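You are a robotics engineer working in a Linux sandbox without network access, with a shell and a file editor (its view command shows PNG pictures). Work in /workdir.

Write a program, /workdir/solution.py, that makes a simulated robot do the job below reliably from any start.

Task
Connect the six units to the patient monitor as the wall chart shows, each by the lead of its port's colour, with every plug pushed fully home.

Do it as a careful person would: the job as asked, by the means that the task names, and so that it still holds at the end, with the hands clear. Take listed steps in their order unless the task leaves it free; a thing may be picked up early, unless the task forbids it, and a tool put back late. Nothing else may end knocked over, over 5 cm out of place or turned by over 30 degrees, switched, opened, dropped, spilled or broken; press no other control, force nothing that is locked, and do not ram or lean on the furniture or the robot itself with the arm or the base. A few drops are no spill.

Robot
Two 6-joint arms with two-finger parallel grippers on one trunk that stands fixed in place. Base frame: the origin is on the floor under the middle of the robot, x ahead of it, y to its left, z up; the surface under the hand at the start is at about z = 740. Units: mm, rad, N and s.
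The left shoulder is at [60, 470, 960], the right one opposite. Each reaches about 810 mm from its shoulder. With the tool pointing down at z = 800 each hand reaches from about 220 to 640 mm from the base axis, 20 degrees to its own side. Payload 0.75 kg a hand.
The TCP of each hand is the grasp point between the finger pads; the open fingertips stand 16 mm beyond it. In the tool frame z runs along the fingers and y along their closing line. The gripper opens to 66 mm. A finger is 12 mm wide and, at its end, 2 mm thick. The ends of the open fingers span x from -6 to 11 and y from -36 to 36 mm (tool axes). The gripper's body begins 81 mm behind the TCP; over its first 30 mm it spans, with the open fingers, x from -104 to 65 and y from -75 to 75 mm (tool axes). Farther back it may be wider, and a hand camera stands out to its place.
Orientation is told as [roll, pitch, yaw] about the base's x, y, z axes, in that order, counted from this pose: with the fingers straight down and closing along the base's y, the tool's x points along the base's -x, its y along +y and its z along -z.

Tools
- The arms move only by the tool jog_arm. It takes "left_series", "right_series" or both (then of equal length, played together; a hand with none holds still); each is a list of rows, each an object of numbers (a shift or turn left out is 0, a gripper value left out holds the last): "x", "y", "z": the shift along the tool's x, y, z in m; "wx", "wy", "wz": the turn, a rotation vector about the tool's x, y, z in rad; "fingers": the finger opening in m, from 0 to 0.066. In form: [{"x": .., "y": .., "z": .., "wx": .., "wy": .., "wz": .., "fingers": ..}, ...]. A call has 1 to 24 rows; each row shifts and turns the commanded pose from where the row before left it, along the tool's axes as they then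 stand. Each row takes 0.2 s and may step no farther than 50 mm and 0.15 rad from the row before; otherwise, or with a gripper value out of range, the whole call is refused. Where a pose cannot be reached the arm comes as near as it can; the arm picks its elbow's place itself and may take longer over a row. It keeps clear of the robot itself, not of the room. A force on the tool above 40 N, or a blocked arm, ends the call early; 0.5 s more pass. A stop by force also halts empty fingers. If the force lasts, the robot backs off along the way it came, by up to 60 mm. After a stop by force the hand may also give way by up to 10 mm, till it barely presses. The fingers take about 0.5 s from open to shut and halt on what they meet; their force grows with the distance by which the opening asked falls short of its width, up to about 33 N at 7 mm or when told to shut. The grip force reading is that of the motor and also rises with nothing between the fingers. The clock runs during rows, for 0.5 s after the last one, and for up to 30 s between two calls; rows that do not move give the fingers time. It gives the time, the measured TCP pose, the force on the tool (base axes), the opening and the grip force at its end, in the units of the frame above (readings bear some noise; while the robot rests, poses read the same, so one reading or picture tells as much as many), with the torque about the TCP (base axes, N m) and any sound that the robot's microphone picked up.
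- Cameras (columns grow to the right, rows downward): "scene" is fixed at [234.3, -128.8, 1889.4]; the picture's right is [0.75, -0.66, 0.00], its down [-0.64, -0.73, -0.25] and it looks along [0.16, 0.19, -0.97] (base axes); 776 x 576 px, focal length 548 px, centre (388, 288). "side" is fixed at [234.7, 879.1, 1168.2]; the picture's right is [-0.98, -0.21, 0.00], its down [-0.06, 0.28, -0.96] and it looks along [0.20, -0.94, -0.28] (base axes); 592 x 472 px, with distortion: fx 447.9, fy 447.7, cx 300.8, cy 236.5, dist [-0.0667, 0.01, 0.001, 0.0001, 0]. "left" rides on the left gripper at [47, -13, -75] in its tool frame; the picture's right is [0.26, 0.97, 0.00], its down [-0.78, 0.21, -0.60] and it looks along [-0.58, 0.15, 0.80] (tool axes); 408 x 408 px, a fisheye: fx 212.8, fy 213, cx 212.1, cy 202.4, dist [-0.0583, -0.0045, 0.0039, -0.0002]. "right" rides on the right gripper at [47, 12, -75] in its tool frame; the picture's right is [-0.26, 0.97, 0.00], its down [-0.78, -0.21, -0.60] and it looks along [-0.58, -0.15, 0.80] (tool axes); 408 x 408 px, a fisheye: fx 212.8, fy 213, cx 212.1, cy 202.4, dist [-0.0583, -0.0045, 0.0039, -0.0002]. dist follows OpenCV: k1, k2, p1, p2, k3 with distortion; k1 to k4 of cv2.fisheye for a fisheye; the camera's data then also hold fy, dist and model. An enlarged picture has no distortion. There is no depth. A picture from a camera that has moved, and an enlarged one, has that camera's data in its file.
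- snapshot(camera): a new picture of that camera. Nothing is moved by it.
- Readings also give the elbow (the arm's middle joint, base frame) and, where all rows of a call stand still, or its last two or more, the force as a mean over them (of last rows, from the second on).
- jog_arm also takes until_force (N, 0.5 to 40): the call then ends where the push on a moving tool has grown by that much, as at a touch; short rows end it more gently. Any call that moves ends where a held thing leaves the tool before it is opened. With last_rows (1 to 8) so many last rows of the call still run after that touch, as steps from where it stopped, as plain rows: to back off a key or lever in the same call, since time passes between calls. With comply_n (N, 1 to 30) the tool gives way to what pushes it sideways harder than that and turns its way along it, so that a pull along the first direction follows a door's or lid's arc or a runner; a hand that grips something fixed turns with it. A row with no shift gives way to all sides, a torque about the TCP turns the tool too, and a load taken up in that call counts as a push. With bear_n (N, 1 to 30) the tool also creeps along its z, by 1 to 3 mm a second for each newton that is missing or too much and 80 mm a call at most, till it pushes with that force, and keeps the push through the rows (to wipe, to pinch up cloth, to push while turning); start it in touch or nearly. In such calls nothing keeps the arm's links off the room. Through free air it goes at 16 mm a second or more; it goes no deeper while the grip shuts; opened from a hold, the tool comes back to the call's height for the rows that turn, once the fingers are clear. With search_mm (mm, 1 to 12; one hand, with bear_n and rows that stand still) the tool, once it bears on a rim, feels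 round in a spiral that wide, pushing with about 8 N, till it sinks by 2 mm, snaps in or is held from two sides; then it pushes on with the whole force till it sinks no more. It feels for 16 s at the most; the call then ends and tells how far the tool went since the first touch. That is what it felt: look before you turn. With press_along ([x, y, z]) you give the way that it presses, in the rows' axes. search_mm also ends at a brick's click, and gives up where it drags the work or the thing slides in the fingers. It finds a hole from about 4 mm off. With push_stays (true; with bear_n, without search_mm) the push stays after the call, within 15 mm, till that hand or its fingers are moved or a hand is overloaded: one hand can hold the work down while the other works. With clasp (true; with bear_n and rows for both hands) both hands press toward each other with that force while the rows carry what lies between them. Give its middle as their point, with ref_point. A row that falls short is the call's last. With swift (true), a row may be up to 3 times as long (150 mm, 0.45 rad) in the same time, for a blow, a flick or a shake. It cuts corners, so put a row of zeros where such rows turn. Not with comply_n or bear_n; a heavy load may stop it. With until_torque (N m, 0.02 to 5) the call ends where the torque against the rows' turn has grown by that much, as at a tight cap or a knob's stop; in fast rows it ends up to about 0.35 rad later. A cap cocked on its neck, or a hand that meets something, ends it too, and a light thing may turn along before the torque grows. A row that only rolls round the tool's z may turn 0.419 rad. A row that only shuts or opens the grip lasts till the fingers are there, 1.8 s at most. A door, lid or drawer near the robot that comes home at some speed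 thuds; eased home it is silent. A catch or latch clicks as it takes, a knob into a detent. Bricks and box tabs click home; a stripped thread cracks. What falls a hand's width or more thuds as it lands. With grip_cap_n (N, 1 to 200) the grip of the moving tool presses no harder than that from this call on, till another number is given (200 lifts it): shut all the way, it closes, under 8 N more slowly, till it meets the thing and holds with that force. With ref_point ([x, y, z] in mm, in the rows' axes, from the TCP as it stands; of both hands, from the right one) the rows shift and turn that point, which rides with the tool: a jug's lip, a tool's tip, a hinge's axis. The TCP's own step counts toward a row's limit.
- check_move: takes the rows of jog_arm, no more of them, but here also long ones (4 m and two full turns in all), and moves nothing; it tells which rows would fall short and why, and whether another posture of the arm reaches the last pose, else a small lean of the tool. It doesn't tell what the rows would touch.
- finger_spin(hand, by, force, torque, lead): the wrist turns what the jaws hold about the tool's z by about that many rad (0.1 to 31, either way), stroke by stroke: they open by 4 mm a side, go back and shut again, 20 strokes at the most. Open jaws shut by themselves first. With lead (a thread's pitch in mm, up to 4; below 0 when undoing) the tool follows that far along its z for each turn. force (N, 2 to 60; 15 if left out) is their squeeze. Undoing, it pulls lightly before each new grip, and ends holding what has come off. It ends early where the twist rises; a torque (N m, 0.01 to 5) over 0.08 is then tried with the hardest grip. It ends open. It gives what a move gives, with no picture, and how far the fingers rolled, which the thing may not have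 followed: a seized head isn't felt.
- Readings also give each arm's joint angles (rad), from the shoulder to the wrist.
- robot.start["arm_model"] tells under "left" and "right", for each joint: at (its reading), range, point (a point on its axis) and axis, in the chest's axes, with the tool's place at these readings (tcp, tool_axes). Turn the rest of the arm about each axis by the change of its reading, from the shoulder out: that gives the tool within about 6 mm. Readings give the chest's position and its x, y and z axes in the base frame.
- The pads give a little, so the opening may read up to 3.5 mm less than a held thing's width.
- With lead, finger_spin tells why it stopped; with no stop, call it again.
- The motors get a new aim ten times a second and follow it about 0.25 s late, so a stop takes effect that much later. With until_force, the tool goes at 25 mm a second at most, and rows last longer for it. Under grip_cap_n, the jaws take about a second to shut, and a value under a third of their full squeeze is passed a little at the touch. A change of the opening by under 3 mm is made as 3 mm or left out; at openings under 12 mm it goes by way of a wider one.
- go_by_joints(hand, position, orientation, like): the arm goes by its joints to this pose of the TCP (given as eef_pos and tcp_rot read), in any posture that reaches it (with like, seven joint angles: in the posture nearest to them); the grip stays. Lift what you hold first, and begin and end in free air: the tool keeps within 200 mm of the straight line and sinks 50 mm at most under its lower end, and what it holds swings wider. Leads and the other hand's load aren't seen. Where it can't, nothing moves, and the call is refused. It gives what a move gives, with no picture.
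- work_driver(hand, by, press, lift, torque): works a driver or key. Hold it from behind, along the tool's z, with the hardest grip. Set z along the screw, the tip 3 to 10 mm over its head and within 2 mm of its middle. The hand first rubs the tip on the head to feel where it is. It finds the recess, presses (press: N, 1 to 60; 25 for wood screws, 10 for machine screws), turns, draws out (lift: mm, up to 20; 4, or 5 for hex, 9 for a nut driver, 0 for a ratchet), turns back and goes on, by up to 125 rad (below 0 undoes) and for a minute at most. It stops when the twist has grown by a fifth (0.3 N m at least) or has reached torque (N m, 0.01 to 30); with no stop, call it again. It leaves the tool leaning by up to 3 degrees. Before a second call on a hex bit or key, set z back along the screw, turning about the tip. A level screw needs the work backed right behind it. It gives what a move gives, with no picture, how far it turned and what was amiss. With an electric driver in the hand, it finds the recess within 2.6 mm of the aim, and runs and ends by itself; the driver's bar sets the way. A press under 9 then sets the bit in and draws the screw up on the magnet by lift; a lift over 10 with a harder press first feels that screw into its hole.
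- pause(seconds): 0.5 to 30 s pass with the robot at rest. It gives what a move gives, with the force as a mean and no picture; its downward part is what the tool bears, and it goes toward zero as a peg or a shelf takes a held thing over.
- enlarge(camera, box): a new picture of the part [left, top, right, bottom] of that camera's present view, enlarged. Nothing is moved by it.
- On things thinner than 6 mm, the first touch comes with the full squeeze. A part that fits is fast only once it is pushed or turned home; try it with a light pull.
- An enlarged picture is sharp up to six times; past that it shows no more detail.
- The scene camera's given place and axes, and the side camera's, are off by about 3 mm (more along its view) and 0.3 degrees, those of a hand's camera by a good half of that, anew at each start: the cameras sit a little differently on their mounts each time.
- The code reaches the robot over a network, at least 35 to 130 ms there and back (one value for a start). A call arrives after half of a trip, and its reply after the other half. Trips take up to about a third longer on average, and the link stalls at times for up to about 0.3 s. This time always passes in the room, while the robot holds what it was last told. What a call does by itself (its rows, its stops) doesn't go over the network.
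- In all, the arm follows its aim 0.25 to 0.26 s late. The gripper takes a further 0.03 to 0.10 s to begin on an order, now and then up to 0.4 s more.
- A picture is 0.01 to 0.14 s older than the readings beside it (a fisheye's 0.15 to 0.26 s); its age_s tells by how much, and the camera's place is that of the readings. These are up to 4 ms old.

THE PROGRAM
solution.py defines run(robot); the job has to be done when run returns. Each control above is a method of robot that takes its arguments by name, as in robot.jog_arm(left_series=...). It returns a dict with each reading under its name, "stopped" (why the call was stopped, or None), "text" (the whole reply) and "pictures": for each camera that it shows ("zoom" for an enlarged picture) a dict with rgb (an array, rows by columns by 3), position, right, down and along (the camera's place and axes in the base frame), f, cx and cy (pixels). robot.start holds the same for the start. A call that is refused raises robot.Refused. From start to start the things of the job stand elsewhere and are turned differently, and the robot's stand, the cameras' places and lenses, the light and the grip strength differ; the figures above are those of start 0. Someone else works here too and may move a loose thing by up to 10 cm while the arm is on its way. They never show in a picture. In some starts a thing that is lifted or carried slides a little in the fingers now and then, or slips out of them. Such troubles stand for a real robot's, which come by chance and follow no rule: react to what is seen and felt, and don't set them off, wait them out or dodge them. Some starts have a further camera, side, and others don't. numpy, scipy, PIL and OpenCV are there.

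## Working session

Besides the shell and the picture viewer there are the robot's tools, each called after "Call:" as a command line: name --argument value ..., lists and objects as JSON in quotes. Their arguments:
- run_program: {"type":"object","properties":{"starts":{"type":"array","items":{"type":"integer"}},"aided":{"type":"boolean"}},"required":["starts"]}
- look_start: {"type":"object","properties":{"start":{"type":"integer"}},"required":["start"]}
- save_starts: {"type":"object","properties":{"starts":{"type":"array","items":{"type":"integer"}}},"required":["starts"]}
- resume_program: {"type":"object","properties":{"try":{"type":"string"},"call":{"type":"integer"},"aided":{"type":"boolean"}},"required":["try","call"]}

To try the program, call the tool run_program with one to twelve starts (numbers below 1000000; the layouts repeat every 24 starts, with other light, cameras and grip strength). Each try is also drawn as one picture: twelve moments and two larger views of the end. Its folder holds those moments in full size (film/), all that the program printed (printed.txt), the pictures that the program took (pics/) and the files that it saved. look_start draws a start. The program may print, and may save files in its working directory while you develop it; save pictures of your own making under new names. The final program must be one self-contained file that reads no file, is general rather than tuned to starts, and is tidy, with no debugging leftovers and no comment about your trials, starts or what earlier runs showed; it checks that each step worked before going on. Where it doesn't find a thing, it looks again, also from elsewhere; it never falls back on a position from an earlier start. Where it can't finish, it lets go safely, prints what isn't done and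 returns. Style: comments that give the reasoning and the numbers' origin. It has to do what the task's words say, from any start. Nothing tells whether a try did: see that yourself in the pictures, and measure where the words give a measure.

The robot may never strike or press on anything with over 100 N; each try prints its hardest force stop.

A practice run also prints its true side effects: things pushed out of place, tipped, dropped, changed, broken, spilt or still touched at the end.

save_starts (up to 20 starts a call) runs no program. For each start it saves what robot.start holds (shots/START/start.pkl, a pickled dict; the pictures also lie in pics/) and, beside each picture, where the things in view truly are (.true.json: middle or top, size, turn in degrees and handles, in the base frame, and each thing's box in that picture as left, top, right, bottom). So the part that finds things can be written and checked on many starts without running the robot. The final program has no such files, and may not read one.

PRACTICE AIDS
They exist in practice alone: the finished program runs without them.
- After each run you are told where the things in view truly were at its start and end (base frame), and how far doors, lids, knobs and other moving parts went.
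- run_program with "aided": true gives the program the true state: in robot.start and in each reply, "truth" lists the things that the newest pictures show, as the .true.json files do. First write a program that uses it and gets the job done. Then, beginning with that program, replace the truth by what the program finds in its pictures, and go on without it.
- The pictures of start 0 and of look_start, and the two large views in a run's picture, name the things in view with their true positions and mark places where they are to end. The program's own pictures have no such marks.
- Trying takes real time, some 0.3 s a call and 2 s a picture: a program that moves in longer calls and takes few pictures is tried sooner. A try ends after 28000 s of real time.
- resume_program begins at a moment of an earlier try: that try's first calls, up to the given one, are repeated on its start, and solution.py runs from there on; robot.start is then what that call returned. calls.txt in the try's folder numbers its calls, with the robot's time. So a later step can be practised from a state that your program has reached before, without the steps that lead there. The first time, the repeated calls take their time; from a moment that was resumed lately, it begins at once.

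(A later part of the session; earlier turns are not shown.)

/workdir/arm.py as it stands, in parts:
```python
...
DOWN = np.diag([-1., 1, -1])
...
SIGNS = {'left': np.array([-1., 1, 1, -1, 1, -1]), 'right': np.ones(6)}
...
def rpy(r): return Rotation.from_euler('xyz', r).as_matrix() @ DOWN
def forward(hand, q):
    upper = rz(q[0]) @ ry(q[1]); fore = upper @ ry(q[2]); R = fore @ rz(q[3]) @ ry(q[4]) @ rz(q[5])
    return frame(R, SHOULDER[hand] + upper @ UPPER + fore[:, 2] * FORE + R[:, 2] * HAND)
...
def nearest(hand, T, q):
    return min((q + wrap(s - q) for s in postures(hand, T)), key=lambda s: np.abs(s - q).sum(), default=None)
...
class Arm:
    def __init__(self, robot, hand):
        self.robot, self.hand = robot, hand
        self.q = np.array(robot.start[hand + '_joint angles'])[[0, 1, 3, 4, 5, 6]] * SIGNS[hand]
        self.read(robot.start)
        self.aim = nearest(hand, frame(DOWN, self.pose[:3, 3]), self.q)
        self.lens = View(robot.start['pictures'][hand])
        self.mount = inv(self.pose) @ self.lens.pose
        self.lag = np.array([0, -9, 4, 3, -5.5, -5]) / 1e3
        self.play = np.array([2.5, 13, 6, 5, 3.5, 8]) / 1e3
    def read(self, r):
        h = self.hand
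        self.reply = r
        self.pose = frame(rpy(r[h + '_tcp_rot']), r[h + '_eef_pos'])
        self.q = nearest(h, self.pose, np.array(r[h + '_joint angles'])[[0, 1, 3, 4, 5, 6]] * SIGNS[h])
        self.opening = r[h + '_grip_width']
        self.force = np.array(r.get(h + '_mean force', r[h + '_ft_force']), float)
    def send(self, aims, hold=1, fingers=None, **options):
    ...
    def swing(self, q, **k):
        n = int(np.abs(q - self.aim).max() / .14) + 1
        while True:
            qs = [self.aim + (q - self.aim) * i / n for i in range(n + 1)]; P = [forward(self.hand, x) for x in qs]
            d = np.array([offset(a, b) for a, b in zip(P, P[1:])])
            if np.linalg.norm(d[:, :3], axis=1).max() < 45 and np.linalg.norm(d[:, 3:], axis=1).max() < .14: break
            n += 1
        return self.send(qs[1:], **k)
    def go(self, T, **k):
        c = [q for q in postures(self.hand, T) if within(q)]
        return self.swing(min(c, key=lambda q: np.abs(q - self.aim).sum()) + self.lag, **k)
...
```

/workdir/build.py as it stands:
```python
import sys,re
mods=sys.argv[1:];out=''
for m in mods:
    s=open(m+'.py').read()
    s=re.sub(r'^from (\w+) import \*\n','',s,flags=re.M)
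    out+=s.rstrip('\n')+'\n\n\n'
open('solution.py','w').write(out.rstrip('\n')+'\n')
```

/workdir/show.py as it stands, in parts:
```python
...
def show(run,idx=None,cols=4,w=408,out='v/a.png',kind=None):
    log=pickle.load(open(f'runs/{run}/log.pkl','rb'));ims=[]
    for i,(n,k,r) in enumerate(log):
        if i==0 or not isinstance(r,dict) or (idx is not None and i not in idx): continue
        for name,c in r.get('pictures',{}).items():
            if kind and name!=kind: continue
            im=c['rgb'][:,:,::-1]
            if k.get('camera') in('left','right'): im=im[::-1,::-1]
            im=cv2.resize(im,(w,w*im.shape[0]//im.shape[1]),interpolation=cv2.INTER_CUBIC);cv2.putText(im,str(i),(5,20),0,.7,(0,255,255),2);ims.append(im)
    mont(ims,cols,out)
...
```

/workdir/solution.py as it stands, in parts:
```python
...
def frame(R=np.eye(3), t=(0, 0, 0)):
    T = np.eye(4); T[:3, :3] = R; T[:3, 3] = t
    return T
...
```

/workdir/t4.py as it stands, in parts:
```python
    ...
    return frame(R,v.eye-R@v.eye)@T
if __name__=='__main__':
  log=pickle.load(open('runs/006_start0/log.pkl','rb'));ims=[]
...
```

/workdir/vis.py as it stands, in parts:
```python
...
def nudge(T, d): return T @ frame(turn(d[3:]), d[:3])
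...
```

View /workdir/v/a.png

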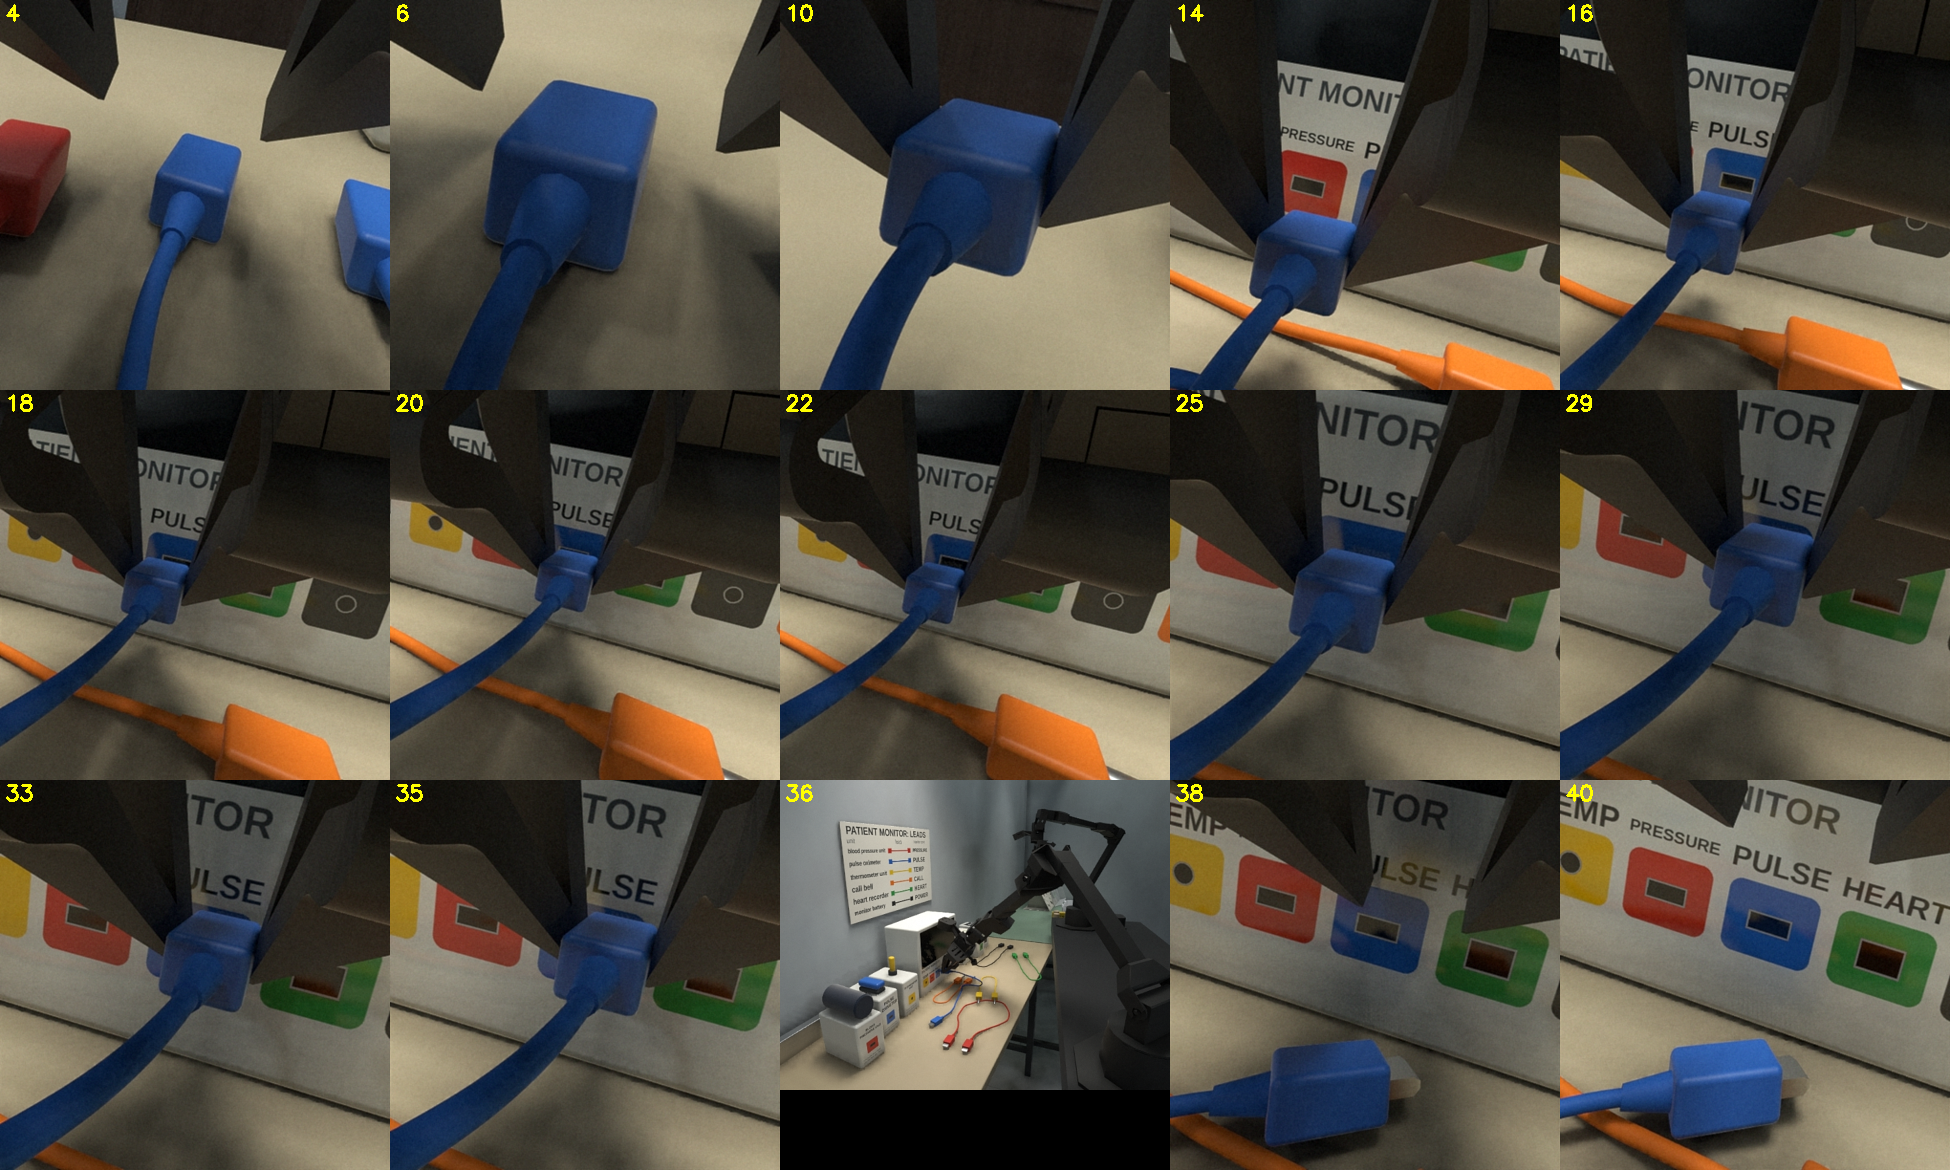

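```bash
cd /workdir && cat > an.py <<'EOF'
from arm import *
import pickle,sys
np.set_printoptions(precision=1,suppress=True,linewidth=220,sign=' ',floatmode='fixed')
def replay(run,h):
    log=pickle.load(open(f'runs/{run}/log.pkl','rb'))
    class R: start=log[0][2]
    A=Arm(R,h);C=forward(h,A.aim);out=[]
    for i,(n,k,r) in enumerate(log):
        if n!='jog_arm' or h+'_series' not in k: continue
        path=[A.aim]
        for row in k[h+'_series']:
            C=nudge(C,np.array([row.get(a,0) for a in('x','y','z','wx','wy','wz')])*[1e3,1e3,1e3,1,1,1]);path.append(nearest(h,C,path[-1]))
        q0=A.q;A.read(r);a0=A.aim;A.aim=path[-1]
        out.append((i,a0,A.aim,q0,A.q,np.array(r[h+'_joint angles'])[[0,1,3,4,5,6]]*SIGNS[h],A.force,path,k,r))
        if r['stopped']: A.aim=A.q.copy();C=A.pose
    return out
if __name__=='__main__':
    for i,a0,a,q0,q,qr,F,path,k,r in replay(sys.argv[1],sys.argv[2]):
        f=lambda x:' '.join('%6.1f'%v for v in x)
        print('%3d'%i,'dA',f((a-a0)*1e3),'| dq',f((q-q0)*1e3),'| e',f((a-q)*1e3),'| qr-q',' '.join('%4.1f'%v for v in (qr-q)*1e3))
EOF
python3 an.py 009_start0 left
```

```text
  2 dA  214.3  386.8  310.1  766.6 -360.6 -1286.5 | dq  211.2  370.9  314.2  754.5 -369.0 -1270.3 | e    2.5    6.0    8.4   13.2   -8.2  -20.6 | qr-q  0.9  1.2  0.6 -1.4  0.5  1.6
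  3 dA  -56.0  292.3   -6.2   36.3 -173.6 -242.7 | dq  -48.7  285.0   25.0   45.4 -181.9 -251.1 | e   -4.8   13.4  -22.8    4.2    0.1  -12.2 | qr-q  0.6  0.2  1.6  0.2 -0.6  1.7
  5 dA   50.7   29.4   39.1   70.4  -80.2   37.9 | dq   47.0   28.0   26.2   69.0  -78.0   30.3 | e   -1.1   14.8   -9.8    5.5   -2.1   -4.5 | qr-q  0.6  0.2 -0.5 -0.8 -1.6  0.4
  7 dA   -8.6   31.4  -19.3    8.1  -10.4  -54.0 | dq   -6.4   28.8   -6.7    8.0   -8.1  -48.0 | e   -3.3   17.4  -22.5    5.6   -4.5  -10.6 | qr-q  0.0 -0.5 -0.8  0.2 -0.5 -0.6
  8 dA    0.0    0.0    0.0    0.0    0.0    0.0 | dq   -0.9    0.7   -1.6    4.9   -3.7   -2.1 | e   -2.4   16.7  -20.8    0.8   -0.8   -8.4 | qr-q  0.9  0.8 -0.2 -2.7  1.1  1.6
  9 dA    0.0 -151.0   33.1  -40.9   70.7   96.8 | dq   -0.5 -116.6   18.0  -44.5   68.2   93.1 | e   -2.0  -17.7   -5.7    4.3    1.7   -4.7 | qr-q -0.6 -1.6  0.8 -0.2 -0.1  1.5
 11 dA  -96.5 -170.6  205.7  -45.3   24.2  -86.7 | dq  -96.3 -172.7  198.5  -44.2   26.2  -78.9 | e   -2.2  -15.5    1.5    3.2   -0.4  -12.5 | qr-q -0.3  0.0 -0.7 -1.0  1.7  1.4
 12 dA -235.8  158.1 -247.9  412.6 -604.4  587.8 | dq -237.0  135.6 -231.5  401.5 -600.0  584.5 | e   -1.0    7.0  -15.0   14.4   -4.8   -9.3 | qr-q  0.7  0.4  0.7 -1.5 -1.3  1.9
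 13 dA   34.3  114.0  -78.5   55.6  -35.0  -42.5 | dq   29.4  111.1  -73.1   55.8  -37.5  -38.9 | e    3.9    9.9  -20.3   14.2   -2.2  -12.9 | qr-q -0.7 -0.6 -1.1 -5.3  0.2  5.8
 15 dA   48.6   59.6 -133.5 -123.0  -65.2  256.4 | dq   48.1   59.3 -130.4 -120.6  -63.9  256.4 | e    4.4   10.2  -23.4   11.8   -3.5  -12.9 | qr-q  0.2  1.1  0.3 -2.7  1.1  2.4
 17 dA   25.8   32.0  -74.0  -55.2    3.3   77.0 | dq   28.9   31.8  -75.1  -60.5    1.7   80.8 | e    1.4   10.4  -22.4   17.2   -1.8  -16.8 | qr-q -0.7  1.2 -0.7  1.9 -0.6 -1.5
 19 dA   10.4   13.3  -29.5  -40.9  -22.6   52.1 | dq    5.7   14.9  -33.5  -40.7  -14.7   49.0 | e    6.1    8.8  -18.3   17.0   -9.8  -13.7 | qr-q -1.3  0.3 -0.2  0.6  0.1  0.5
 21 dA  -12.2  -33.4   -3.3  -35.0   44.7   16.5 | dq   -1.9   -0.3   -0.5  -32.4   34.4   17.1 | e   -4.2  -24.3  -21.0   14.4    0.5  -14.2 | qr-q -0.4  0.6 -0.6 -2.1  2.7  2.4
 23 dA   -4.0   -1.0   -9.5   -8.1   13.3    2.8 | dq   -4.9   -0.4  -13.1  -16.0   13.4   10.7 | e   -3.2  -24.9  -17.4   22.2    0.4  -22.1 | qr-q  0.5  1.0 -0.5 -2.1 -0.7  3.8
 24 dA    2.4    4.9   -9.7   -7.3    0.9   10.0 | dq    0.3   -0.2   -6.8   -6.7    0.5    8.9 | e   -1.1  -19.8  -20.4   21.6    0.9  -21.0 | qr-q  0.3  1.2 -0.7 -0.4 -1.1 -0.1
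 26 dA    2.4    5.0   -9.8   -7.4    1.0   10.1 | dq   -0.6    0.4  -10.8   -5.5    2.6    6.4 | e    1.9  -15.3  -19.4   19.8   -0.7  -17.3 | qr-q  0.9 -1.2  2.1 -1.9 -1.7  2.5
 27 dA    2.3    5.0   -9.9   -7.4    1.1   10.1 | dq   -1.3   -1.3   -7.3  -14.4    2.7   12.1 | e    5.5   -9.0  -22.0   26.7   -2.3  -19.3 | qr-q  0.2  0.0 -1.6 -3.5  0.6  4.4
 28 dA    2.3    5.1  -10.0   -7.4    1.2   10.1 | dq   -0.4   -0.4   -3.9  -10.1    1.5    8.7 | e    8.2   -3.5  -28.1   29.4   -2.6  -17.8 | qr-q -0.4  0.4 -0.7 -0.4  1.1  0.7
 30 dA    2.3    5.1  -10.1   -7.5    1.2   10.2 | dq   -1.2    0.7   -6.6  -10.6    6.6   10.6 | e   11.8    0.9  -31.7   32.5   -8.0  -18.2 | qr-q  0.8 -0.3 -0.2  0.2 -2.6  2.1
 31 dA    2.3    5.2  -10.2   -7.5    1.3   10.2 | dq   -0.9    3.4   -8.9  -11.0    8.8   14.0 | e   15.0    2.7  -32.9   36.0  -15.5  -22.0 | qr-q -0.2 -0.6 -1.2 -2.8 -0.3  2.2
 32 dA    2.3    5.2  -10.3   -7.6    1.4   10.2 | dq    0.2    2.0   -4.3   -7.2    0.7    7.2 | e   17.0    5.9  -38.9   35.6  -14.8  -19.0 | qr-q -0.5  1.4 -1.9 -4.7  2.0  3.9
 34 dA    2.3    5.3  -10.4   -7.6    1.5   10.3 | dq   -1.8    3.6   -8.6  -10.3    7.2    8.0 | e   21.1    7.6  -40.8   38.3  -20.6  -16.8 | qr-q -0.7  0.8 -0.3 -2.3 -0.2  2.9
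 37 dA    0.0    0.0    0.0    0.0    0.0    0.0 | dq   11.7    4.3  -27.4    3.4   -9.1   15.4 | e    9.5    3.3  -13.4   34.9  -11.5  -32.2 | qr-q -0.3  0.5 -0.9 -0.7  0.8  3.5
 39 dA  -54.7 -177.2  164.2   14.3   35.9  -53.0 | dq  -42.4 -151.4  156.8   34.1   21.3  -71.7 | e   -2.8  -22.5   -5.9   15.1    3.1  -13.4 | qr-q  0.1 -0.1  1.3  0.1 -1.5  0.2
```

```bash
cd /workdir
cat > e2.py <<'EOF'
from expbase import *
def main(robot):
    rng=np.random.default_rng(1)
    for h,s in(('left',1),('right',-1)):
        A=Arm(robot,h)
        T=frame(DOWN,[300,s*350,1050]);q=nearest(h,T,A.q)
        r=robot.go_by_joints(hand=h,position=[300,s*350,1050],orientation=[0,0,0]);A.read(r);A.aim=q
        if s==1: print(r['text'])
        print(h,'e',(A.aim-A.q)*1e3)
        for p,yaw in(([400,s*60,900],0),([420,s*350,900],-.2*s),([300,s*300,900],1.2*s)):
            A.go(frame(rpy([0,-.785,yaw]),p));q0=A.aim.copy()
            for k in range(4):
                A.swing(q0+(-1)**k*.04*np.array([1,1,-1,1,1,1]),hold=1)
            A.send([],hold=3)
            for k in range(8):
                A.send([A.aim+.005*np.array([1,1,-1,1,1,1])],hold=0 if k%2 else 1)
            for k in range(6):
                A.send([A.aim+.002*np.array([1,1,-1,1,1,1])],hold=1)
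        A.go(frame(DOWN,[300,s*400,1050]))
EOF
python3 build.py vis arm expbase e2
python3 - <<'EOF'
import re
s=open('/workdir/an.py').read()
s=s.replace("        if n!='jog_arm' or","        if n=='go_by_joints' and k['hand']==h: C=frame(rpy(k['orientation']),k['position']);A.read(r);A.aim=nearest(h,C,A.q)\n        if n!='jog_arm' or")
open('/workdir/an.py','w').write(s)
EOF
```

```text
(no output)
```

Call:
run_program --starts '[0,5]'

```text
start 0: the program ran to its end; ended at 147 s after 124 calls; force stops 0; side effects: none; picture: runs/010_start0/film.png
truly, at the start (base frame, mm): red lead middle [367.0, 210.0, 743.0]; red plug middle [372.0, 341.0, 747.0], turned -7.0 degrees; red plug middle [417.0, 335.0, 747.0], turned -7.0 degrees; blue lead middle [457.0, 209.0, 744.0]; blue plug middle [462.0, 339.0, 747.0], turned -21.0 degrees; blue plug middle [505.0, 323.0, 747.0], turned -21.0 degrees; yellow lead middle [385.0, 20.0, 743.0]; yellow plug middle [348.0, 116.0, 747.0], turned 8.0 degrees; yellow plug middle [394.0, 123.0, 747.0], turned 8.0 degrees; orange lead middle [486.0, 119.0, 743.0]; orange plug middle [439.0, 27.0, 747.0], turned 166.0 degrees; orange plug middle [483.0, 16.0, 747.0], turned 166.0 degrees; green lead middle [263.0, -135.0, 743.0]; green plug middle [282.0, -263.0, 747.0], turned -161.0 degrees; green plug middle [325.0, -248.0, 747.0], turned -161.0 degrees; black lead middle [415.0, -226.0, 743.0]
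truly, at the end (base frame, mm): red lead middle [367.0, 210.0, 743.0]; red plug middle [372.0, 341.0, 747.0], turned -7.0 degrees; red plug middle [417.0, 335.0, 747.0], turned -7.0 degrees; blue lead middle [457.0, 209.0, 744.0]; blue plug middle [462.0, 339.0, 747.0], turned -21.0 degrees; blue plug middle [505.0, 323.0, 747.0], turned -21.0 degrees; yellow lead middle [385.0, 20.0, 743.0]; yellow plug middle [348.0, 116.0, 747.0], turned 8.0 degrees; yellow plug middle [394.0, 123.0, 747.0], turned 8.0 degrees; orange lead middle [486.0, 119.0, 743.0]; orange plug middle [439.0, 27.0, 747.0], turned 166.0 degrees; orange plug middle [483.0, 16.0, 747.0], turned 166.0 degrees; green lead middle [263.0, -135.0, 743.0]; green plug middle [282.0, -263.0, 747.0], turned -161.0 degrees; green plug middle [325.0, -248.0, 747.0], turned -161.0 degrees; black lead middle [415.0, -226.0, 743.0]
time: 1.5
left_eef_pos: [300.5, 348.8, 1045.7]
left_tcp_rot: [0.007, 0.016, -0.002]
left_ft_force: [5.0, -2.8, 3.8]
left_ft_torque: [0.09, 0.21, 0.02]
left_grip_width: 65.9
left_gripper_force: 0.0
left_joint angles: [0.466, -0.283, 0.0, 1.918, 0.0, 1.525, 0.463]
left_elbow: [36.1, 482.0, 1265.2]
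right_eef_pos: [279.9, -70.8, 1103.5]
right_tcp_rot: [-0.016, 0.009, 0.005]
right_ft_force: [-3.0, -5.8, -4.7]
right_ft_torque: [0.19, -0.04, 0.0]
right_grip_width: 65.9
right_gripper_force: 0.0
right_joint angles: [1.066, 0.408, 0.0, 0.853, 0.002, 1.901, 1.061]
right_elbow: [143.9, -318.0, 1211.8]
chest position: [-0.1, 0.0, 960.0]
chest axes: [[1.0, 0.0, 0.0], [0.0, 1.0, 0.0], [0.0, 0.0, 1.0]]
left e [  2.49 -15.56  -0.4    0.9   -1.48   0.38]
right e [ -3.24 -18.64   0.36  -0.56  -2.74  -5.12]

start 5: the program ran to its end; ended at 142 s after 124 calls; force stops 0; side effects: none; picture: runs/010_start5/film.png
truly, at the start (base frame, mm): red lead middle [289.0, 230.0, 743.0]; red plug middle [362.0, 353.0, 747.0], turned -40.0 degrees; red plug middle [397.0, 323.0, 747.0], turned -40.0 degrees; blue lead middle [425.0, 260.0, 743.0]; blue plug middle [458.0, 384.0, 747.0], turned -25.0 degrees; blue plug middle [499.0, 365.0, 747.0], turned -25.0 degrees; yellow lead middle [278.0, 4.0, 743.0]; yellow plug middle [297.0, 106.0, 747.0], turned -23.0 degrees; yellow plug middle [339.0, 88.0, 747.0], turned -23.0 degrees; orange lead middle [408.0, 88.0, 743.0]; orange plug middle [388.0, -13.0, 747.0], turned -178.0 degrees; orange plug middle [434.0, -11.0, 747.0], turned -178.0 degrees; green lead middle [343.0, -333.0, 745.0]; green plug middle [284.0, -446.0, 747.0], turned 160.0 degrees; green plug middle [327.0, -462.0, 747.0], turned 160.0 degrees; black lead middle [248.0, -208.0, 743.0]
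truly, at the end (base frame, mm): red lead middle [289.0, 230.0, 743.0]; red plug middle [362.0, 353.0, 747.0], turned -40.0 degrees; red plug middle [397.0, 323.0, 747.0], turned -40.0 degrees; blue lead middle [425.0, 260.0, 743.0]; blue plug middle [458.0, 384.0, 747.0], turned -25.0 degrees; blue plug middle [499.0, 365.0, 747.0], turned -25.0 degrees; yellow lead middle [278.0, 4.0, 743.0]; yellow plug middle [297.0, 106.0, 747.0], turned -23.0 degrees; yellow plug middle [339.0, 88.0, 747.0], turned -23.0 degrees; orange lead middle [408.0, 88.0, 743.0]; orange plug middle [388.0, -13.0, 747.0], turned -178.0 degrees; orange plug middle [434.0, -11.0, 747.0], turned -178.0 degrees; green lead middle [343.0, -333.0, 745.0]; green plug middle [284.0, -446.0, 747.0], turned 160.0 degrees; green plug middle [327.0, -462.0, 747.0], turned 160.0 degrees; black lead middle [248.0, -208.0, 743.0]
time: 1.6
left_eef_pos: [300.6, 348.8, 1045.9]
left_tcp_rot: [0.011, 0.019, 0.0]
left_ft_force: [5.2, -4.4, 2.4]
left_ft_torque: [0.04, 0.14, -0.01]
left_grip_width: 65.9
left_gripper_force: 0.0
left_joint angles: [0.468, -0.279, 0.0, 1.915, -0.002, 1.529, 0.468]
left_elbow: [37.1, 482.0, 1265.1]
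right_eef_pos: [278.6, -76.0, 1101.7]
right_tcp_rot: [-0.016, 0.007, 0.002]
right_ft_force: [2.4, 3.5, 2.1]
right_ft_torque: [-0.08, 0.05, 0.01]
right_grip_width: 65.9
right_gripper_force: 0.0
right_joint angles: [1.065, 0.377, 0.0, 0.908, 0.0, 1.873, 1.061]
right_elbow: [140.0, -325.1, 1217.3]
chest position: [0.2, 0.0, 959.9]
chest axes: [[1.0, 0.0, 0.0], [0.0, 1.0, 0.0], [0.0, 0.0, 1.0]]
left e [  3.92 -18.77   3.14  -1.26  -6.29   3.88]
right e [ -3.93 -15.1   -0.49   3.51  -1.86  -4.05]
```

```bash
cd /workdir && python3 an.py 010_start0 left | cut -c1-145; python3 an.py 010_start5 right | cut -c1-145 | head -42
```

```text
  2 dA -655.6  794.6 -314.9  955.3 -632.4 -1232.0 | dq -654.9  785.1 -302.2  944.4 -627.4 -1224.8 | e    1.7   -6.1  -13.2   11.9   -6.4   -6.8 |
  3 dA   40.0   40.0  -40.0   40.0   40.0   40.0 | dq   42.7   37.9  -32.6   52.4   25.3   22.3 | e   -1.0   -4.0  -20.6   -0.5    8.2   10.9 | q
  4 dA  -80.0  -80.0   80.0  -80.0  -80.0  -80.0 | dq  -77.7  -46.3   58.9  -81.0  -70.5  -68.3 | e   -3.3  -37.6    0.5    0.5   -1.3   -0.8 | q
  5 dA   80.0   80.0  -80.0   80.0   80.0   80.0 | dq   79.9   43.7  -56.6   78.3   71.0   69.7 | e   -3.1   -1.4  -23.0    2.3    7.7    9.5 | q
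  6 dA  -80.0  -80.0   80.0  -80.0  -80.0  -80.0 | dq  -82.6  -49.6   57.8  -80.5  -68.3  -60.8 | e   -0.5  -31.8   -0.8    2.7   -4.0   -9.7 | q
  7 dA    0.0    0.0    0.0    0.0    0.0    0.0 | dq    0.0    0.0    0.0    0.0    0.0    0.0 | e   -0.5  -31.8   -0.8    2.7   -4.0   -9.7 | q
  8 dA    5.0    5.0   -5.0    5.0    5.0    5.0 | dq    0.6    0.8   -0.0    4.1   -2.7   -7.7 | e    3.9  -27.5   -5.8    3.6    3.7    3.1 | q
  9 dA    5.0    5.0   -5.0    5.0    5.0    5.0 | dq    5.6   -0.4    1.1    2.6    0.0    4.4 | e    3.3  -22.2  -11.9    6.1    8.7    3.7 | q
 10 dA    5.0    5.0   -5.0    5.0    5.0    5.0 | dq    4.5   -1.2   -5.3    5.5   12.8    3.3 | e    3.8  -16.0  -11.6    5.6    0.9    5.4 | q
 11 dA    5.0    5.0   -5.0    5.0    5.0    5.0 | dq    4.2    0.4   -0.8   11.8    4.0    1.2 | e    4.6  -11.4  -15.9   -1.2    1.9    9.2 | q
 12 dA    5.0    5.0   -5.0    5.0    5.0    5.0 | dq    6.4    0.6   -3.0    0.5    2.1   10.2 | e    3.2   -7.1  -17.9    3.3    4.8    4.1 | q
 13 dA    5.0    5.0   -5.0    5.0    5.0    5.0 | dq    3.0    5.9   -9.9    2.6    9.2    3.8 | e    5.2   -8.0  -13.0    5.7    0.6    5.3 | q
 14 dA    5.0    5.0   -5.0    5.0    5.0    5.0 | dq    6.3    2.8   -3.0    3.2    2.6    6.3 | e    3.9   -5.8  -15.1    7.5    3.0    4.0 | q
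 15 dA    5.0    5.0   -5.0    5.0    5.0    5.0 | dq    6.4    5.2   -3.6    8.9   -1.5    3.0 | e    2.4   -6.0  -16.4    3.6    9.5    6.0 | q
 16 dA    2.0    2.0   -2.0    2.0    2.0    2.0 | dq    0.7    1.1   -1.9    2.5    5.8    3.0 | e    3.7   -5.1  -16.6    3.1    5.8    5.0 | q
 17 dA    2.0    2.0   -2.0    2.0    2.0    2.0 | dq    3.5    1.5   -0.7    3.1   -0.0    1.5 | e    2.2   -4.6  -17.9    2.0    7.8    5.5 | q
 18 dA    2.0    2.0   -2.0    2.0    2.0    2.0 | dq    1.3    1.1   -3.4   -1.7    2.4    3.5 | e    2.9   -3.6  -16.4    5.8    7.3    4.0 | q
 19 dA    2.0    2.0   -2.0    2.0    2.0    2.0 | dq    2.7    4.2   -1.9    7.7    1.4    0.5 | e    2.2   -5.8  -16.6    0.1    7.9    5.5 | q
 20 dA    2.0    2.0   -2.0    2.0    2.0    2.0 | dq    2.1    0.5   -0.5    2.4    1.2   -1.4 | e    2.1   -4.3  -18.0   -0.3    8.8    9.0 | q
 21 dA    2.0    2.0   -2.0    2.0    2.0    2.0 | dq    1.9    4.1   -8.3   -7.2    8.9   16.4 | e    2.2   -6.4  -11.8    8.9    1.9   -5.5 | q
 22 dA  714.0 -587.4  888.2  880.9 -766.1 -306.8 | dq  703.6 -578.9  878.0  859.6 -756.6 -290.2 | e   12.6  -14.9   -1.6   30.2   -7.7  -22.1 | q
 23 dA   40.0   40.0  -40.0   40.0   40.0   40.0 | dq   52.5   21.0  -26.2   54.8   20.8   37.1 | e    0.1    4.1  -15.5   15.4   11.6  -19.1 | q
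 24 dA  -80.0  -80.0   80.0  -80.0  -80.0  -80.0 | dq  -81.0  -56.4   60.7 -104.9  -63.0  -63.1 | e    1.1  -19.5    3.8   40.3   -5.4  -36.1 | q
 25 dA   80.0   80.0  -80.0   80.0   80.0   80.0 | dq   78.1   64.1  -67.9   93.9   69.1   72.5 | e    3.0   -3.6   -8.3   26.4    5.5  -28.6 | q
 26 dA  -80.0  -80.0   80.0  -80.0  -80.0  -80.0 | dq  -73.1  -64.7   67.2  -87.6  -74.4  -75.0 | e   -3.9  -19.0    4.5   34.0   -0.1  -33.6 | q
 27 dA    0.0    0.0    0.0    0.0    0.0    0.0 | dq   -0.4    0.1   -0.1   -1.0    0.3    0.7 | e   -3.5  -19.1    4.6   35.0   -0.3  -34.3 | q
 28 dA    5.0    5.0   -5.0    5.0    5.0    5.0 | dq    3.8   -0.7   -0.1   20.0    0.8    0.2 | e   -2.3  -13.3   -0.3   20.0    3.9  -29.5 | q
 29 dA    5.0    5.0   -5.0    5.0    5.0    5.0 | dq   -0.4    1.1    0.2  -62.8    4.6   65.2 | e    3.1   -9.4   -5.5   87.8    4.3  -89.8 | q
 30 dA    5.0    5.0   -5.0    5.0    5.0    5.0 | dq    7.0   -0.5   -1.7    7.5    0.9    2.6 | e    1.1   -3.9   -8.8   85.3    8.3  -87.4 | q
 31 dA    5.0    5.0   -5.0    5.0    5.0    5.0 | dq    4.5    3.4   -3.7   36.9    7.9  -32.9 | e    1.6   -2.3  -10.1   53.4    5.4  -49.5 | q
 32 dA    5.0    5.0   -5.0    5.0    5.0    5.0 | dq    6.7    5.4   -2.8   59.1    6.0  -40.0 | e   -0.1   -2.7  -12.4   -0.7    4.4   -4.5 | q
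 33 dA    5.0    5.0   -5.0    5.0    5.0    5.0 | dq    5.1    4.8   -5.7  -15.1    3.4   23.8 | e   -0.2   -2.5  -11.7   19.3    6.0  -23.3 | q
 34 dA    5.0    5.0   -5.0    5.0    5.0    5.0 | dq    5.6    6.0   -5.3   25.2    8.8   -7.3 | e   -0.8   -3.5  -11.4   -0.8    2.2  -11.0 | q
 35 dA    5.0    5.0   -5.0    5.0    5.0    5.0 | dq    7.0    3.0   -3.6  -18.4    4.2   24.8 | e   -2.8   -1.6  -12.8   22.6    3.0  -30.9 | q
 36 dA    2.0    2.0   -2.0    2.0    2.0    2.0 | dq    0.7    3.2   -5.0  -19.1   -1.1   15.4 | e   -1.5   -2.8   -9.8   43.7    6.2  -44.2 | q
 37 dA    2.0    2.0   -2.0    2.0    2.0    2.0 | dq   -0.0    0.3   -0.2    8.4    0.3   -4.1 | e    0.5   -1.1  -11.6   37.2    7.9  -38.1 | q
 38 dA    2.0    2.0   -2.0    2.0    2.0    2.0 | dq    2.3    3.2   -0.9   63.8    3.8  -54.8 | e    0.3   -2.3  -12.7  -24.6    6.1   18.7 | q
 39 dA    2.0    2.0   -2.0    2.0    2.0    2.0 | dq    1.4    2.3   -1.9  -30.8    1.0   40.1 | e    0.9   -2.6  -12.8    8.2    7.1  -19.4 | q
 40 dA    2.0    2.0   -2.0    2.0    2.0    2.0 | dq    4.7    1.6   -4.5  -22.0   -0.7   14.8 | e   -1.8   -2.3  -10.2   32.2    9.7  -32.2 | q
 41 dA    2.0    2.0   -2.0    2.0    2.0    2.0 | dq   -0.4    4.3   -0.8   49.8    8.2  -43.1 | e    0.6   -4.6  -11.5  -15.7    3.5   12.9 | q
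 42 dA -630.1  297.1 -418.4 -1247.6 1274.1 -508.3 | dq -625.9  301.1 -421.9 -1262.0 1272.5 -489.3 | e   -3.7   -8.6   -7.9   -1.2    5.1   -6.1 |
 43 dA   40.0   40.0  -40.0   40.0   40.0   40.0 | dq   37.8   36.7  -35.9   34.1   37.8   35.5 | e   -1.5   -5.2  -12.1    4.7    7.3   -1.6 | q
 44 dA  -80.0  -80.0   80.0  -80.0  -80.0  -80.0 | dq  -77.5  -61.8   62.2  -76.5  -70.6  -69.7 | e   -3.9  -23.4    5.8    1.3   -2.1  -11.9 | q
 45 dA   80.0   80.0  -80.0   80.0   80.0   80.0 | dq   76.6   62.6  -67.1   78.6   77.0   69.8 | e   -0.5   -6.0   -7.1    2.6    0.9   -1.7 | q
 46 dA  -80.0  -80.0   80.0  -80.0  -80.0  -80.0 | dq  -77.5  -63.5   66.9  -76.2  -76.6  -72.6 | e   -3.0  -22.5    5.9   -1.2   -2.5   -9.1 | q
 47 dA    0.0    0.0    0.0    0.0    0.0    0.0 | dq    0.0    0.0    0.0    0.0   -0.0    0.0 | e   -3.0  -22.5    5.9   -1.2   -2.5   -9.1 | q
 48 dA    5.0    5.0   -5.0    5.0    5.0    5.0 | dq    0.0    0.0    0.0    0.0    0.0    0.0 | e    2.0  -17.5    0.9    3.8    2.5   -4.1 | q
 49 dA    5.0    5.0   -5.0    5.0    5.0    5.0 | dq    3.7   -0.4    0.7    6.6    6.2    1.6 | e    3.3  -12.1   -4.8    2.2    1.4   -0.7 | q
 50 dA    5.0    5.0   -5.0    5.0    5.0    5.0 | dq    2.6   -0.1   -0.4    2.0    1.4    3.4 | e    5.7   -7.0   -9.3    5.2    5.0    0.9 | q
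 51 dA    5.0    5.0   -5.0    5.0    5.0    5.0 | dq    7.5   -0.4   -0.9    8.7    3.3    3.4 | e    3.2   -1.6  -13.4    1.5    6.8    2.6 | q
 52 dA    5.0    5.0   -5.0    5.0    5.0    5.0 | dq    5.6   12.1   -9.8    4.9    9.4    6.5 | e    2.7   -8.7   -8.6    1.6    2.4    1.1 | q
 53 dA    5.0    5.0   -5.0    5.0    5.0    5.0 | dq    4.9    0.0   -2.3    2.5   -0.2    4.4 | e    2.8   -3.8  -11.4    4.1    7.6    1.8 | q
 54 dA    5.0    5.0   -5.0    5.0    5.0    5.0 | dq    3.3    6.2   -9.0    4.3   10.1    9.0 | e    4.5   -4.9   -7.4    4.8    2.5   -2.3 | q
 55 dA    5.0    5.0   -5.0    5.0    5.0    5.0 | dq    4.5    2.6   -1.8    5.7    1.4    1.9 | e    5.0   -2.5  -10.5    4.1    6.0    0.8 | q
 56 dA    2.0    2.0   -2.0    2.0    2.0    2.0 | dq   -0.2    1.5    0.7    1.6   -0.3   -0.2 | e    7.3   -2.0  -13.2    4.5    8.4    3.0 | q
 57 dA    2.0    2.0   -2.0    2.0    2.0    2.0 | dq    3.9    7.5   -5.2    4.1    6.5    3.0 | e    5.3   -7.5  -10.0    2.4    3.8    2.1 | q
 58 dA    2.0    2.0   -2.0    2.0    2.0    2.0 | dq    4.9    1.0   -2.5   -2.3    2.9    5.3 | e    2.4   -6.5   -9.6    6.8    2.9   -1.2 | q
 59 dA    2.0    2.0   -2.0    2.0    2.0    2.0 | dq    0.8   -0.0    0.0    2.0   -1.6    0.2 | e    3.7   -4.5  -11.6    6.7    6.5    0.5 | q
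 60 dA    2.0    2.0   -2.0    2.0    2.0    2.0 | dq    1.4    3.8   -3.4    4.8    4.9    1.4 | e    4.2   -6.4  -10.2    4.0    3.6    1.2 | q
 61 dA    2.0    2.0   -2.0    2.0    2.0    2.0 | dq   -0.1   -0.4    0.6   -0.0   -0.1   -0.2 | e    6.3   -4.0  -12.7    6.0    5.7    3.3 | q
 62 dA  715.6 -610.1  -62.2 -621.6   91.1 2185.9 | dq  713.4 -595.0  -61.3 -609.8   93.8 2183.4 | e    8.5  -19.2  -13.7   -5.8    2.9    5.9 | q
 64 dA  655.6  794.6 -314.9 -949.3 -632.4 1222.0 | dq  660.8  779.1 -291.9 -939.9 -629.5 1220.2 | e   -9.1    0.4  -23.5   -5.9   -4.7   -2.3 | q
 65 dA   40.0   40.0  -40.0   40.0   40.0   40.0 | dq   36.6   39.5  -41.0   33.8   32.0   41.6 | e   -5.7    0.9  -22.5    0.3    3.3   -3.9 | q
 66 dA  -80.0  -80.0   80.0  -80.0  -80.0  -80.0 | dq  -83.7  -50.2   58.7  -73.3  -68.7  -78.0 | e   -2.0  -28.9   -1.2   -6.4   -8.0   -5.9 | q
 67 dA   80.0   80.0  -80.0   80.0   80.0   80.0 | dq   78.5   51.2  -53.9   69.7   64.3   78.6 | e   -0.5   -0.2  -27.3    3.9    7.8   -4.5 | q
 68 dA  -80.0  -80.0   80.0  -80.0  -80.0  -80.0 | dq  -84.0  -44.8   46.8  -64.3  -66.3  -86.0 | e    3.5  -35.3    6.0  -11.8   -5.9    1.5 | q
 69 dA    0.0    0.0    0.0    0.0    0.0    0.0 | dq    0.0    0.0    0.0    0.0    0.0    0.0 | e    3.5  -35.3    6.0  -11.8   -5.9    1.5 | q
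 70 dA    5.0    5.0   -5.0    5.0    5.0    5.0 | dq    4.9   -0.2   -0.5    0.5    0.3   -0.8 | e    3.6  -30.2    1.5   -7.3   -1.2    7.3 | q
 71 dA    5.0    5.0   -5.0    5.0    5.0    5.0 | dq    6.5    0.2    0.4   -2.1    1.6   15.6 | e    2.1  -25.4   -3.9   -0.2    2.2   -3.3 | q
 72 dA    5.0    5.0   -5.0    5.0    5.0    5.0 | dq    5.9   -0.1    1.0    3.9    4.1   -2.2 | e    1.3  -20.3   -9.9    0.9    3.1    3.9 | q
 73 dA    5.0    5.0   -5.0    5.0    5.0    5.0 | dq    3.6    0.5   -1.1    9.5    5.6    2.1 | e    2.7  -15.8  -13.8   -3.5    2.4    6.8 | q
 74 dA    5.0    5.0   -5.0    5.0    5.0    5.0 | dq    3.6   -0.3   -4.1    0.6    1.7    3.0 | e    4.1  -10.5  -14.7    0.9    5.8    8.7 | q
 75 dA    5.0    5.0   -5.0    5.0    5.0    5.0 | dq    5.6    0.4    0.2    0.3    0.2   16.9 | e    3.5   -6.0  -19.9    5.6   10.5   -3.2 | q
 76 dA    5.0    5.0   -5.0    5.0    5.0    5.0 | dq    4.0    5.4  -11.5   14.8   12.3   -0.6 | e    4.6   -6.4  -13.4   -4.2    3.3    2.4 | q
 77 dA    5.0    5.0   -5.0    5.0    5.0    5.0 | dq    5.9    1.3    1.0    1.4    0.2    3.3 | e    3.7   -2.7  -19.4   -0.6    8.1    4.1 | q
 78 dA    2.0    2.0   -2.0    2.0    2.0    2.0 | dq    4.3    3.2   -2.2   -2.4    5.0    6.7 | e    1.4   -3.8  -19.2    3.8    5.1   -0.5 | q
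 79 dA    2.0    2.0   -2.0    2.0    2.0    2.0 | dq    1.5    3.5   -6.2    2.5    5.2    3.6 | e    1.8   -5.3  -15.0    3.3    1.9   -2.1 | q
 80 dA    2.0    2.0   -2.0    2.0    2.0    2.0 | dq    1.7    1.0   -2.6    7.5    0.3   -1.7 | e    2.1   -4.3  -14.5   -2.1    3.6    1.6 | q
 81 dA    2.0    2.0   -2.0    2.0    2.0    2.0 | dq    2.6    1.2    0.0    2.1    0.8   -0.9 | e    1.6   -3.5  -16.5   -2.2    4.8    4.5 | q
 82 dA    2.0    2.0   -2.0    2.0    2.0    2.0 | dq    2.9    2.4   -0.4   -1.0    0.8    4.0 | e    0.6   -3.9  -18.1    0.8    6.0    2.5 | q
 83 dA    2.0    2.0   -2.0    2.0    2.0    2.0 | dq    0.2    3.6   -6.9   10.5    5.7    0.1 | e    2.4   -5.5  -13.2   -7.8    2.3    4.3 | q
 84 dA -738.0 -587.4  888.2 -904.9 -766.1  282.8 | dq -727.9 -575.8  872.2 -860.4 -757.5  233.5 | e   -7.7  -17.1    2.9  -52.2   -6.3   53.7 | q
 85 dA   40.0   40.0  -40.0   40.0   40.0   40.0 | dq   31.0   24.8  -20.9  -16.3   29.7   97.4 | e    1.2   -1.9  -16.2    4.1    4.0   -3.7 | q
 86 dA  -80.0  -80.0   80.0  -80.0  -80.0  -80.0 | dq  -71.8  -65.9   64.4  -43.8  -72.5 -113.4 | e   -7.0  -16.0   -0.6  -32.1   -3.5   29.7 | q
 87 dA   80.0   80.0  -80.0   80.0   80.0   80.0 | dq   75.8   63.7  -65.9   82.6   78.7   75.3 | e   -2.7    0.3  -14.7  -34.7   -2.2   34.4 | q
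 88 dA  -80.0  -80.0   80.0  -80.0  -80.0  -80.0 | dq  -79.3  -63.7   62.4  -78.6  -84.7  -81.4 | e   -3.4  -16.1    2.9  -36.1    2.5   35.8 | q
 89 dA    0.0    0.0    0.0    0.0    0.0    0.0 | dq   -0.3    0.3   -0.5   11.1   -0.9  -10.6 | e   -3.1  -16.4    3.5  -47.2    3.4   46.4 | q
 90 dA    5.0    5.0   -5.0    5.0    5.0    5.0 | dq    7.5   -0.3    0.2   52.1   11.0  -39.2 | e   -5.6  -11.0   -1.7  -94.3   -2.6   90.6 | q
 91 dA    5.0    5.0   -5.0    5.0    5.0    5.0 | dq    0.0    0.9   -1.3  -44.6   -0.5   56.1 | e   -0.6   -6.9   -5.4  -44.7    2.9   39.5 | q
 92 dA    5.0    5.0   -5.0    5.0    5.0    5.0 | dq    1.6    0.4    1.0  -26.6    2.3   24.9 | e    2.8   -2.3  -11.3  -13.1    5.6   19.6 | q
 93 dA    5.0    5.0   -5.0    5.0    5.0    5.0 | dq    8.5    0.6   -1.3   43.7    9.7  -22.9 | e   -0.7    2.1  -15.0  -51.7    0.9   47.5 | q
 94 dA    5.0    5.0   -5.0    5.0    5.0    5.0 | dq    4.1    6.9   -8.3   10.7    2.2   -4.2 | e    0.2    0.2  -11.7  -57.5    3.7   56.7 | q
 95 dA    5.0    5.0   -5.0    5.0    5.0    5.0 | dq    6.3    5.5   -5.7   20.5    9.3   -9.3 | e   -1.1   -0.3  -11.0  -73.0   -0.6   71.0 | q
 96 dA    5.0    5.0   -5.0    5.0    5.0    5.0 | dq    4.8    3.3   -5.2    6.9   -0.3   -0.1 | e   -0.9    1.3  -10.8  -74.9    4.7   76.1 | q
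 97 dA    5.0    5.0   -5.0    5.0    5.0    5.0 | dq    3.1    5.8   -5.5   19.4    5.1  -11.2 | e    1.0    0.5  -10.3  -89.3    4.6   92.2 | q
 98 dA    2.0    2.0   -2.0    2.0    2.0    2.0 | dq    0.0    1.1   -0.5  -71.9   -0.3   91.4 | e    3.0    1.5  -11.7  -15.4    6.8    2.8 | q
 99 dA    2.0    2.0   -2.0    2.0    2.0    2.0 | dq    1.3    5.8    0.8   -5.2    4.1   -3.8 | e    3.6   -2.3  -14.5   -8.2    4.7    8.6 | q
100 dA    2.0    2.0   -2.0    2.0    2.0    2.0 | dq    0.0    0.0    0.0    0.0    0.0    0.0 | e    5.6   -0.3  -16.5   -6.2    6.7   10.6 | q
101 dA    2.0    2.0   -2.0    2.0    2.0    2.0 | dq    4.6    2.2   -6.1   36.5    2.0  -33.4 | e    3.0   -0.5  -12.4  -40.8    6.7   46.0 | q
102 dA    2.0    2.0   -2.0    2.0    2.0    2.0 | dq    5.1    2.0   -0.8   16.7    9.5   -4.2 | e   -0.0   -0.4  -13.6  -55.5   -0.8   52.2 | q
103 dA    2.0    2.0   -2.0    2.0    2.0    2.0 | dq    2.7    1.6   -0.9   -3.3    0.6    3.9 | e   -0.8   -0.1  -14.6  -50.2    0.6   50.3 | q
104 dA  606.1  297.1 -418.4 1223.6 1274.1  484.3 | dq  606.5  298.8 -421.9 1174.4 1276.1  531.6 | e   -1.2   -1.8  -11.2   -1.0   -1.4    3.0 | q
105 dA   40.0   40.0  -40.0   40.0   40.0   40.0 | dq   39.3   35.7  -36.1   38.4   36.8   38.2 | e   -0.5    2.5  -15.1    0.6    1.8    4.7 | q
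```

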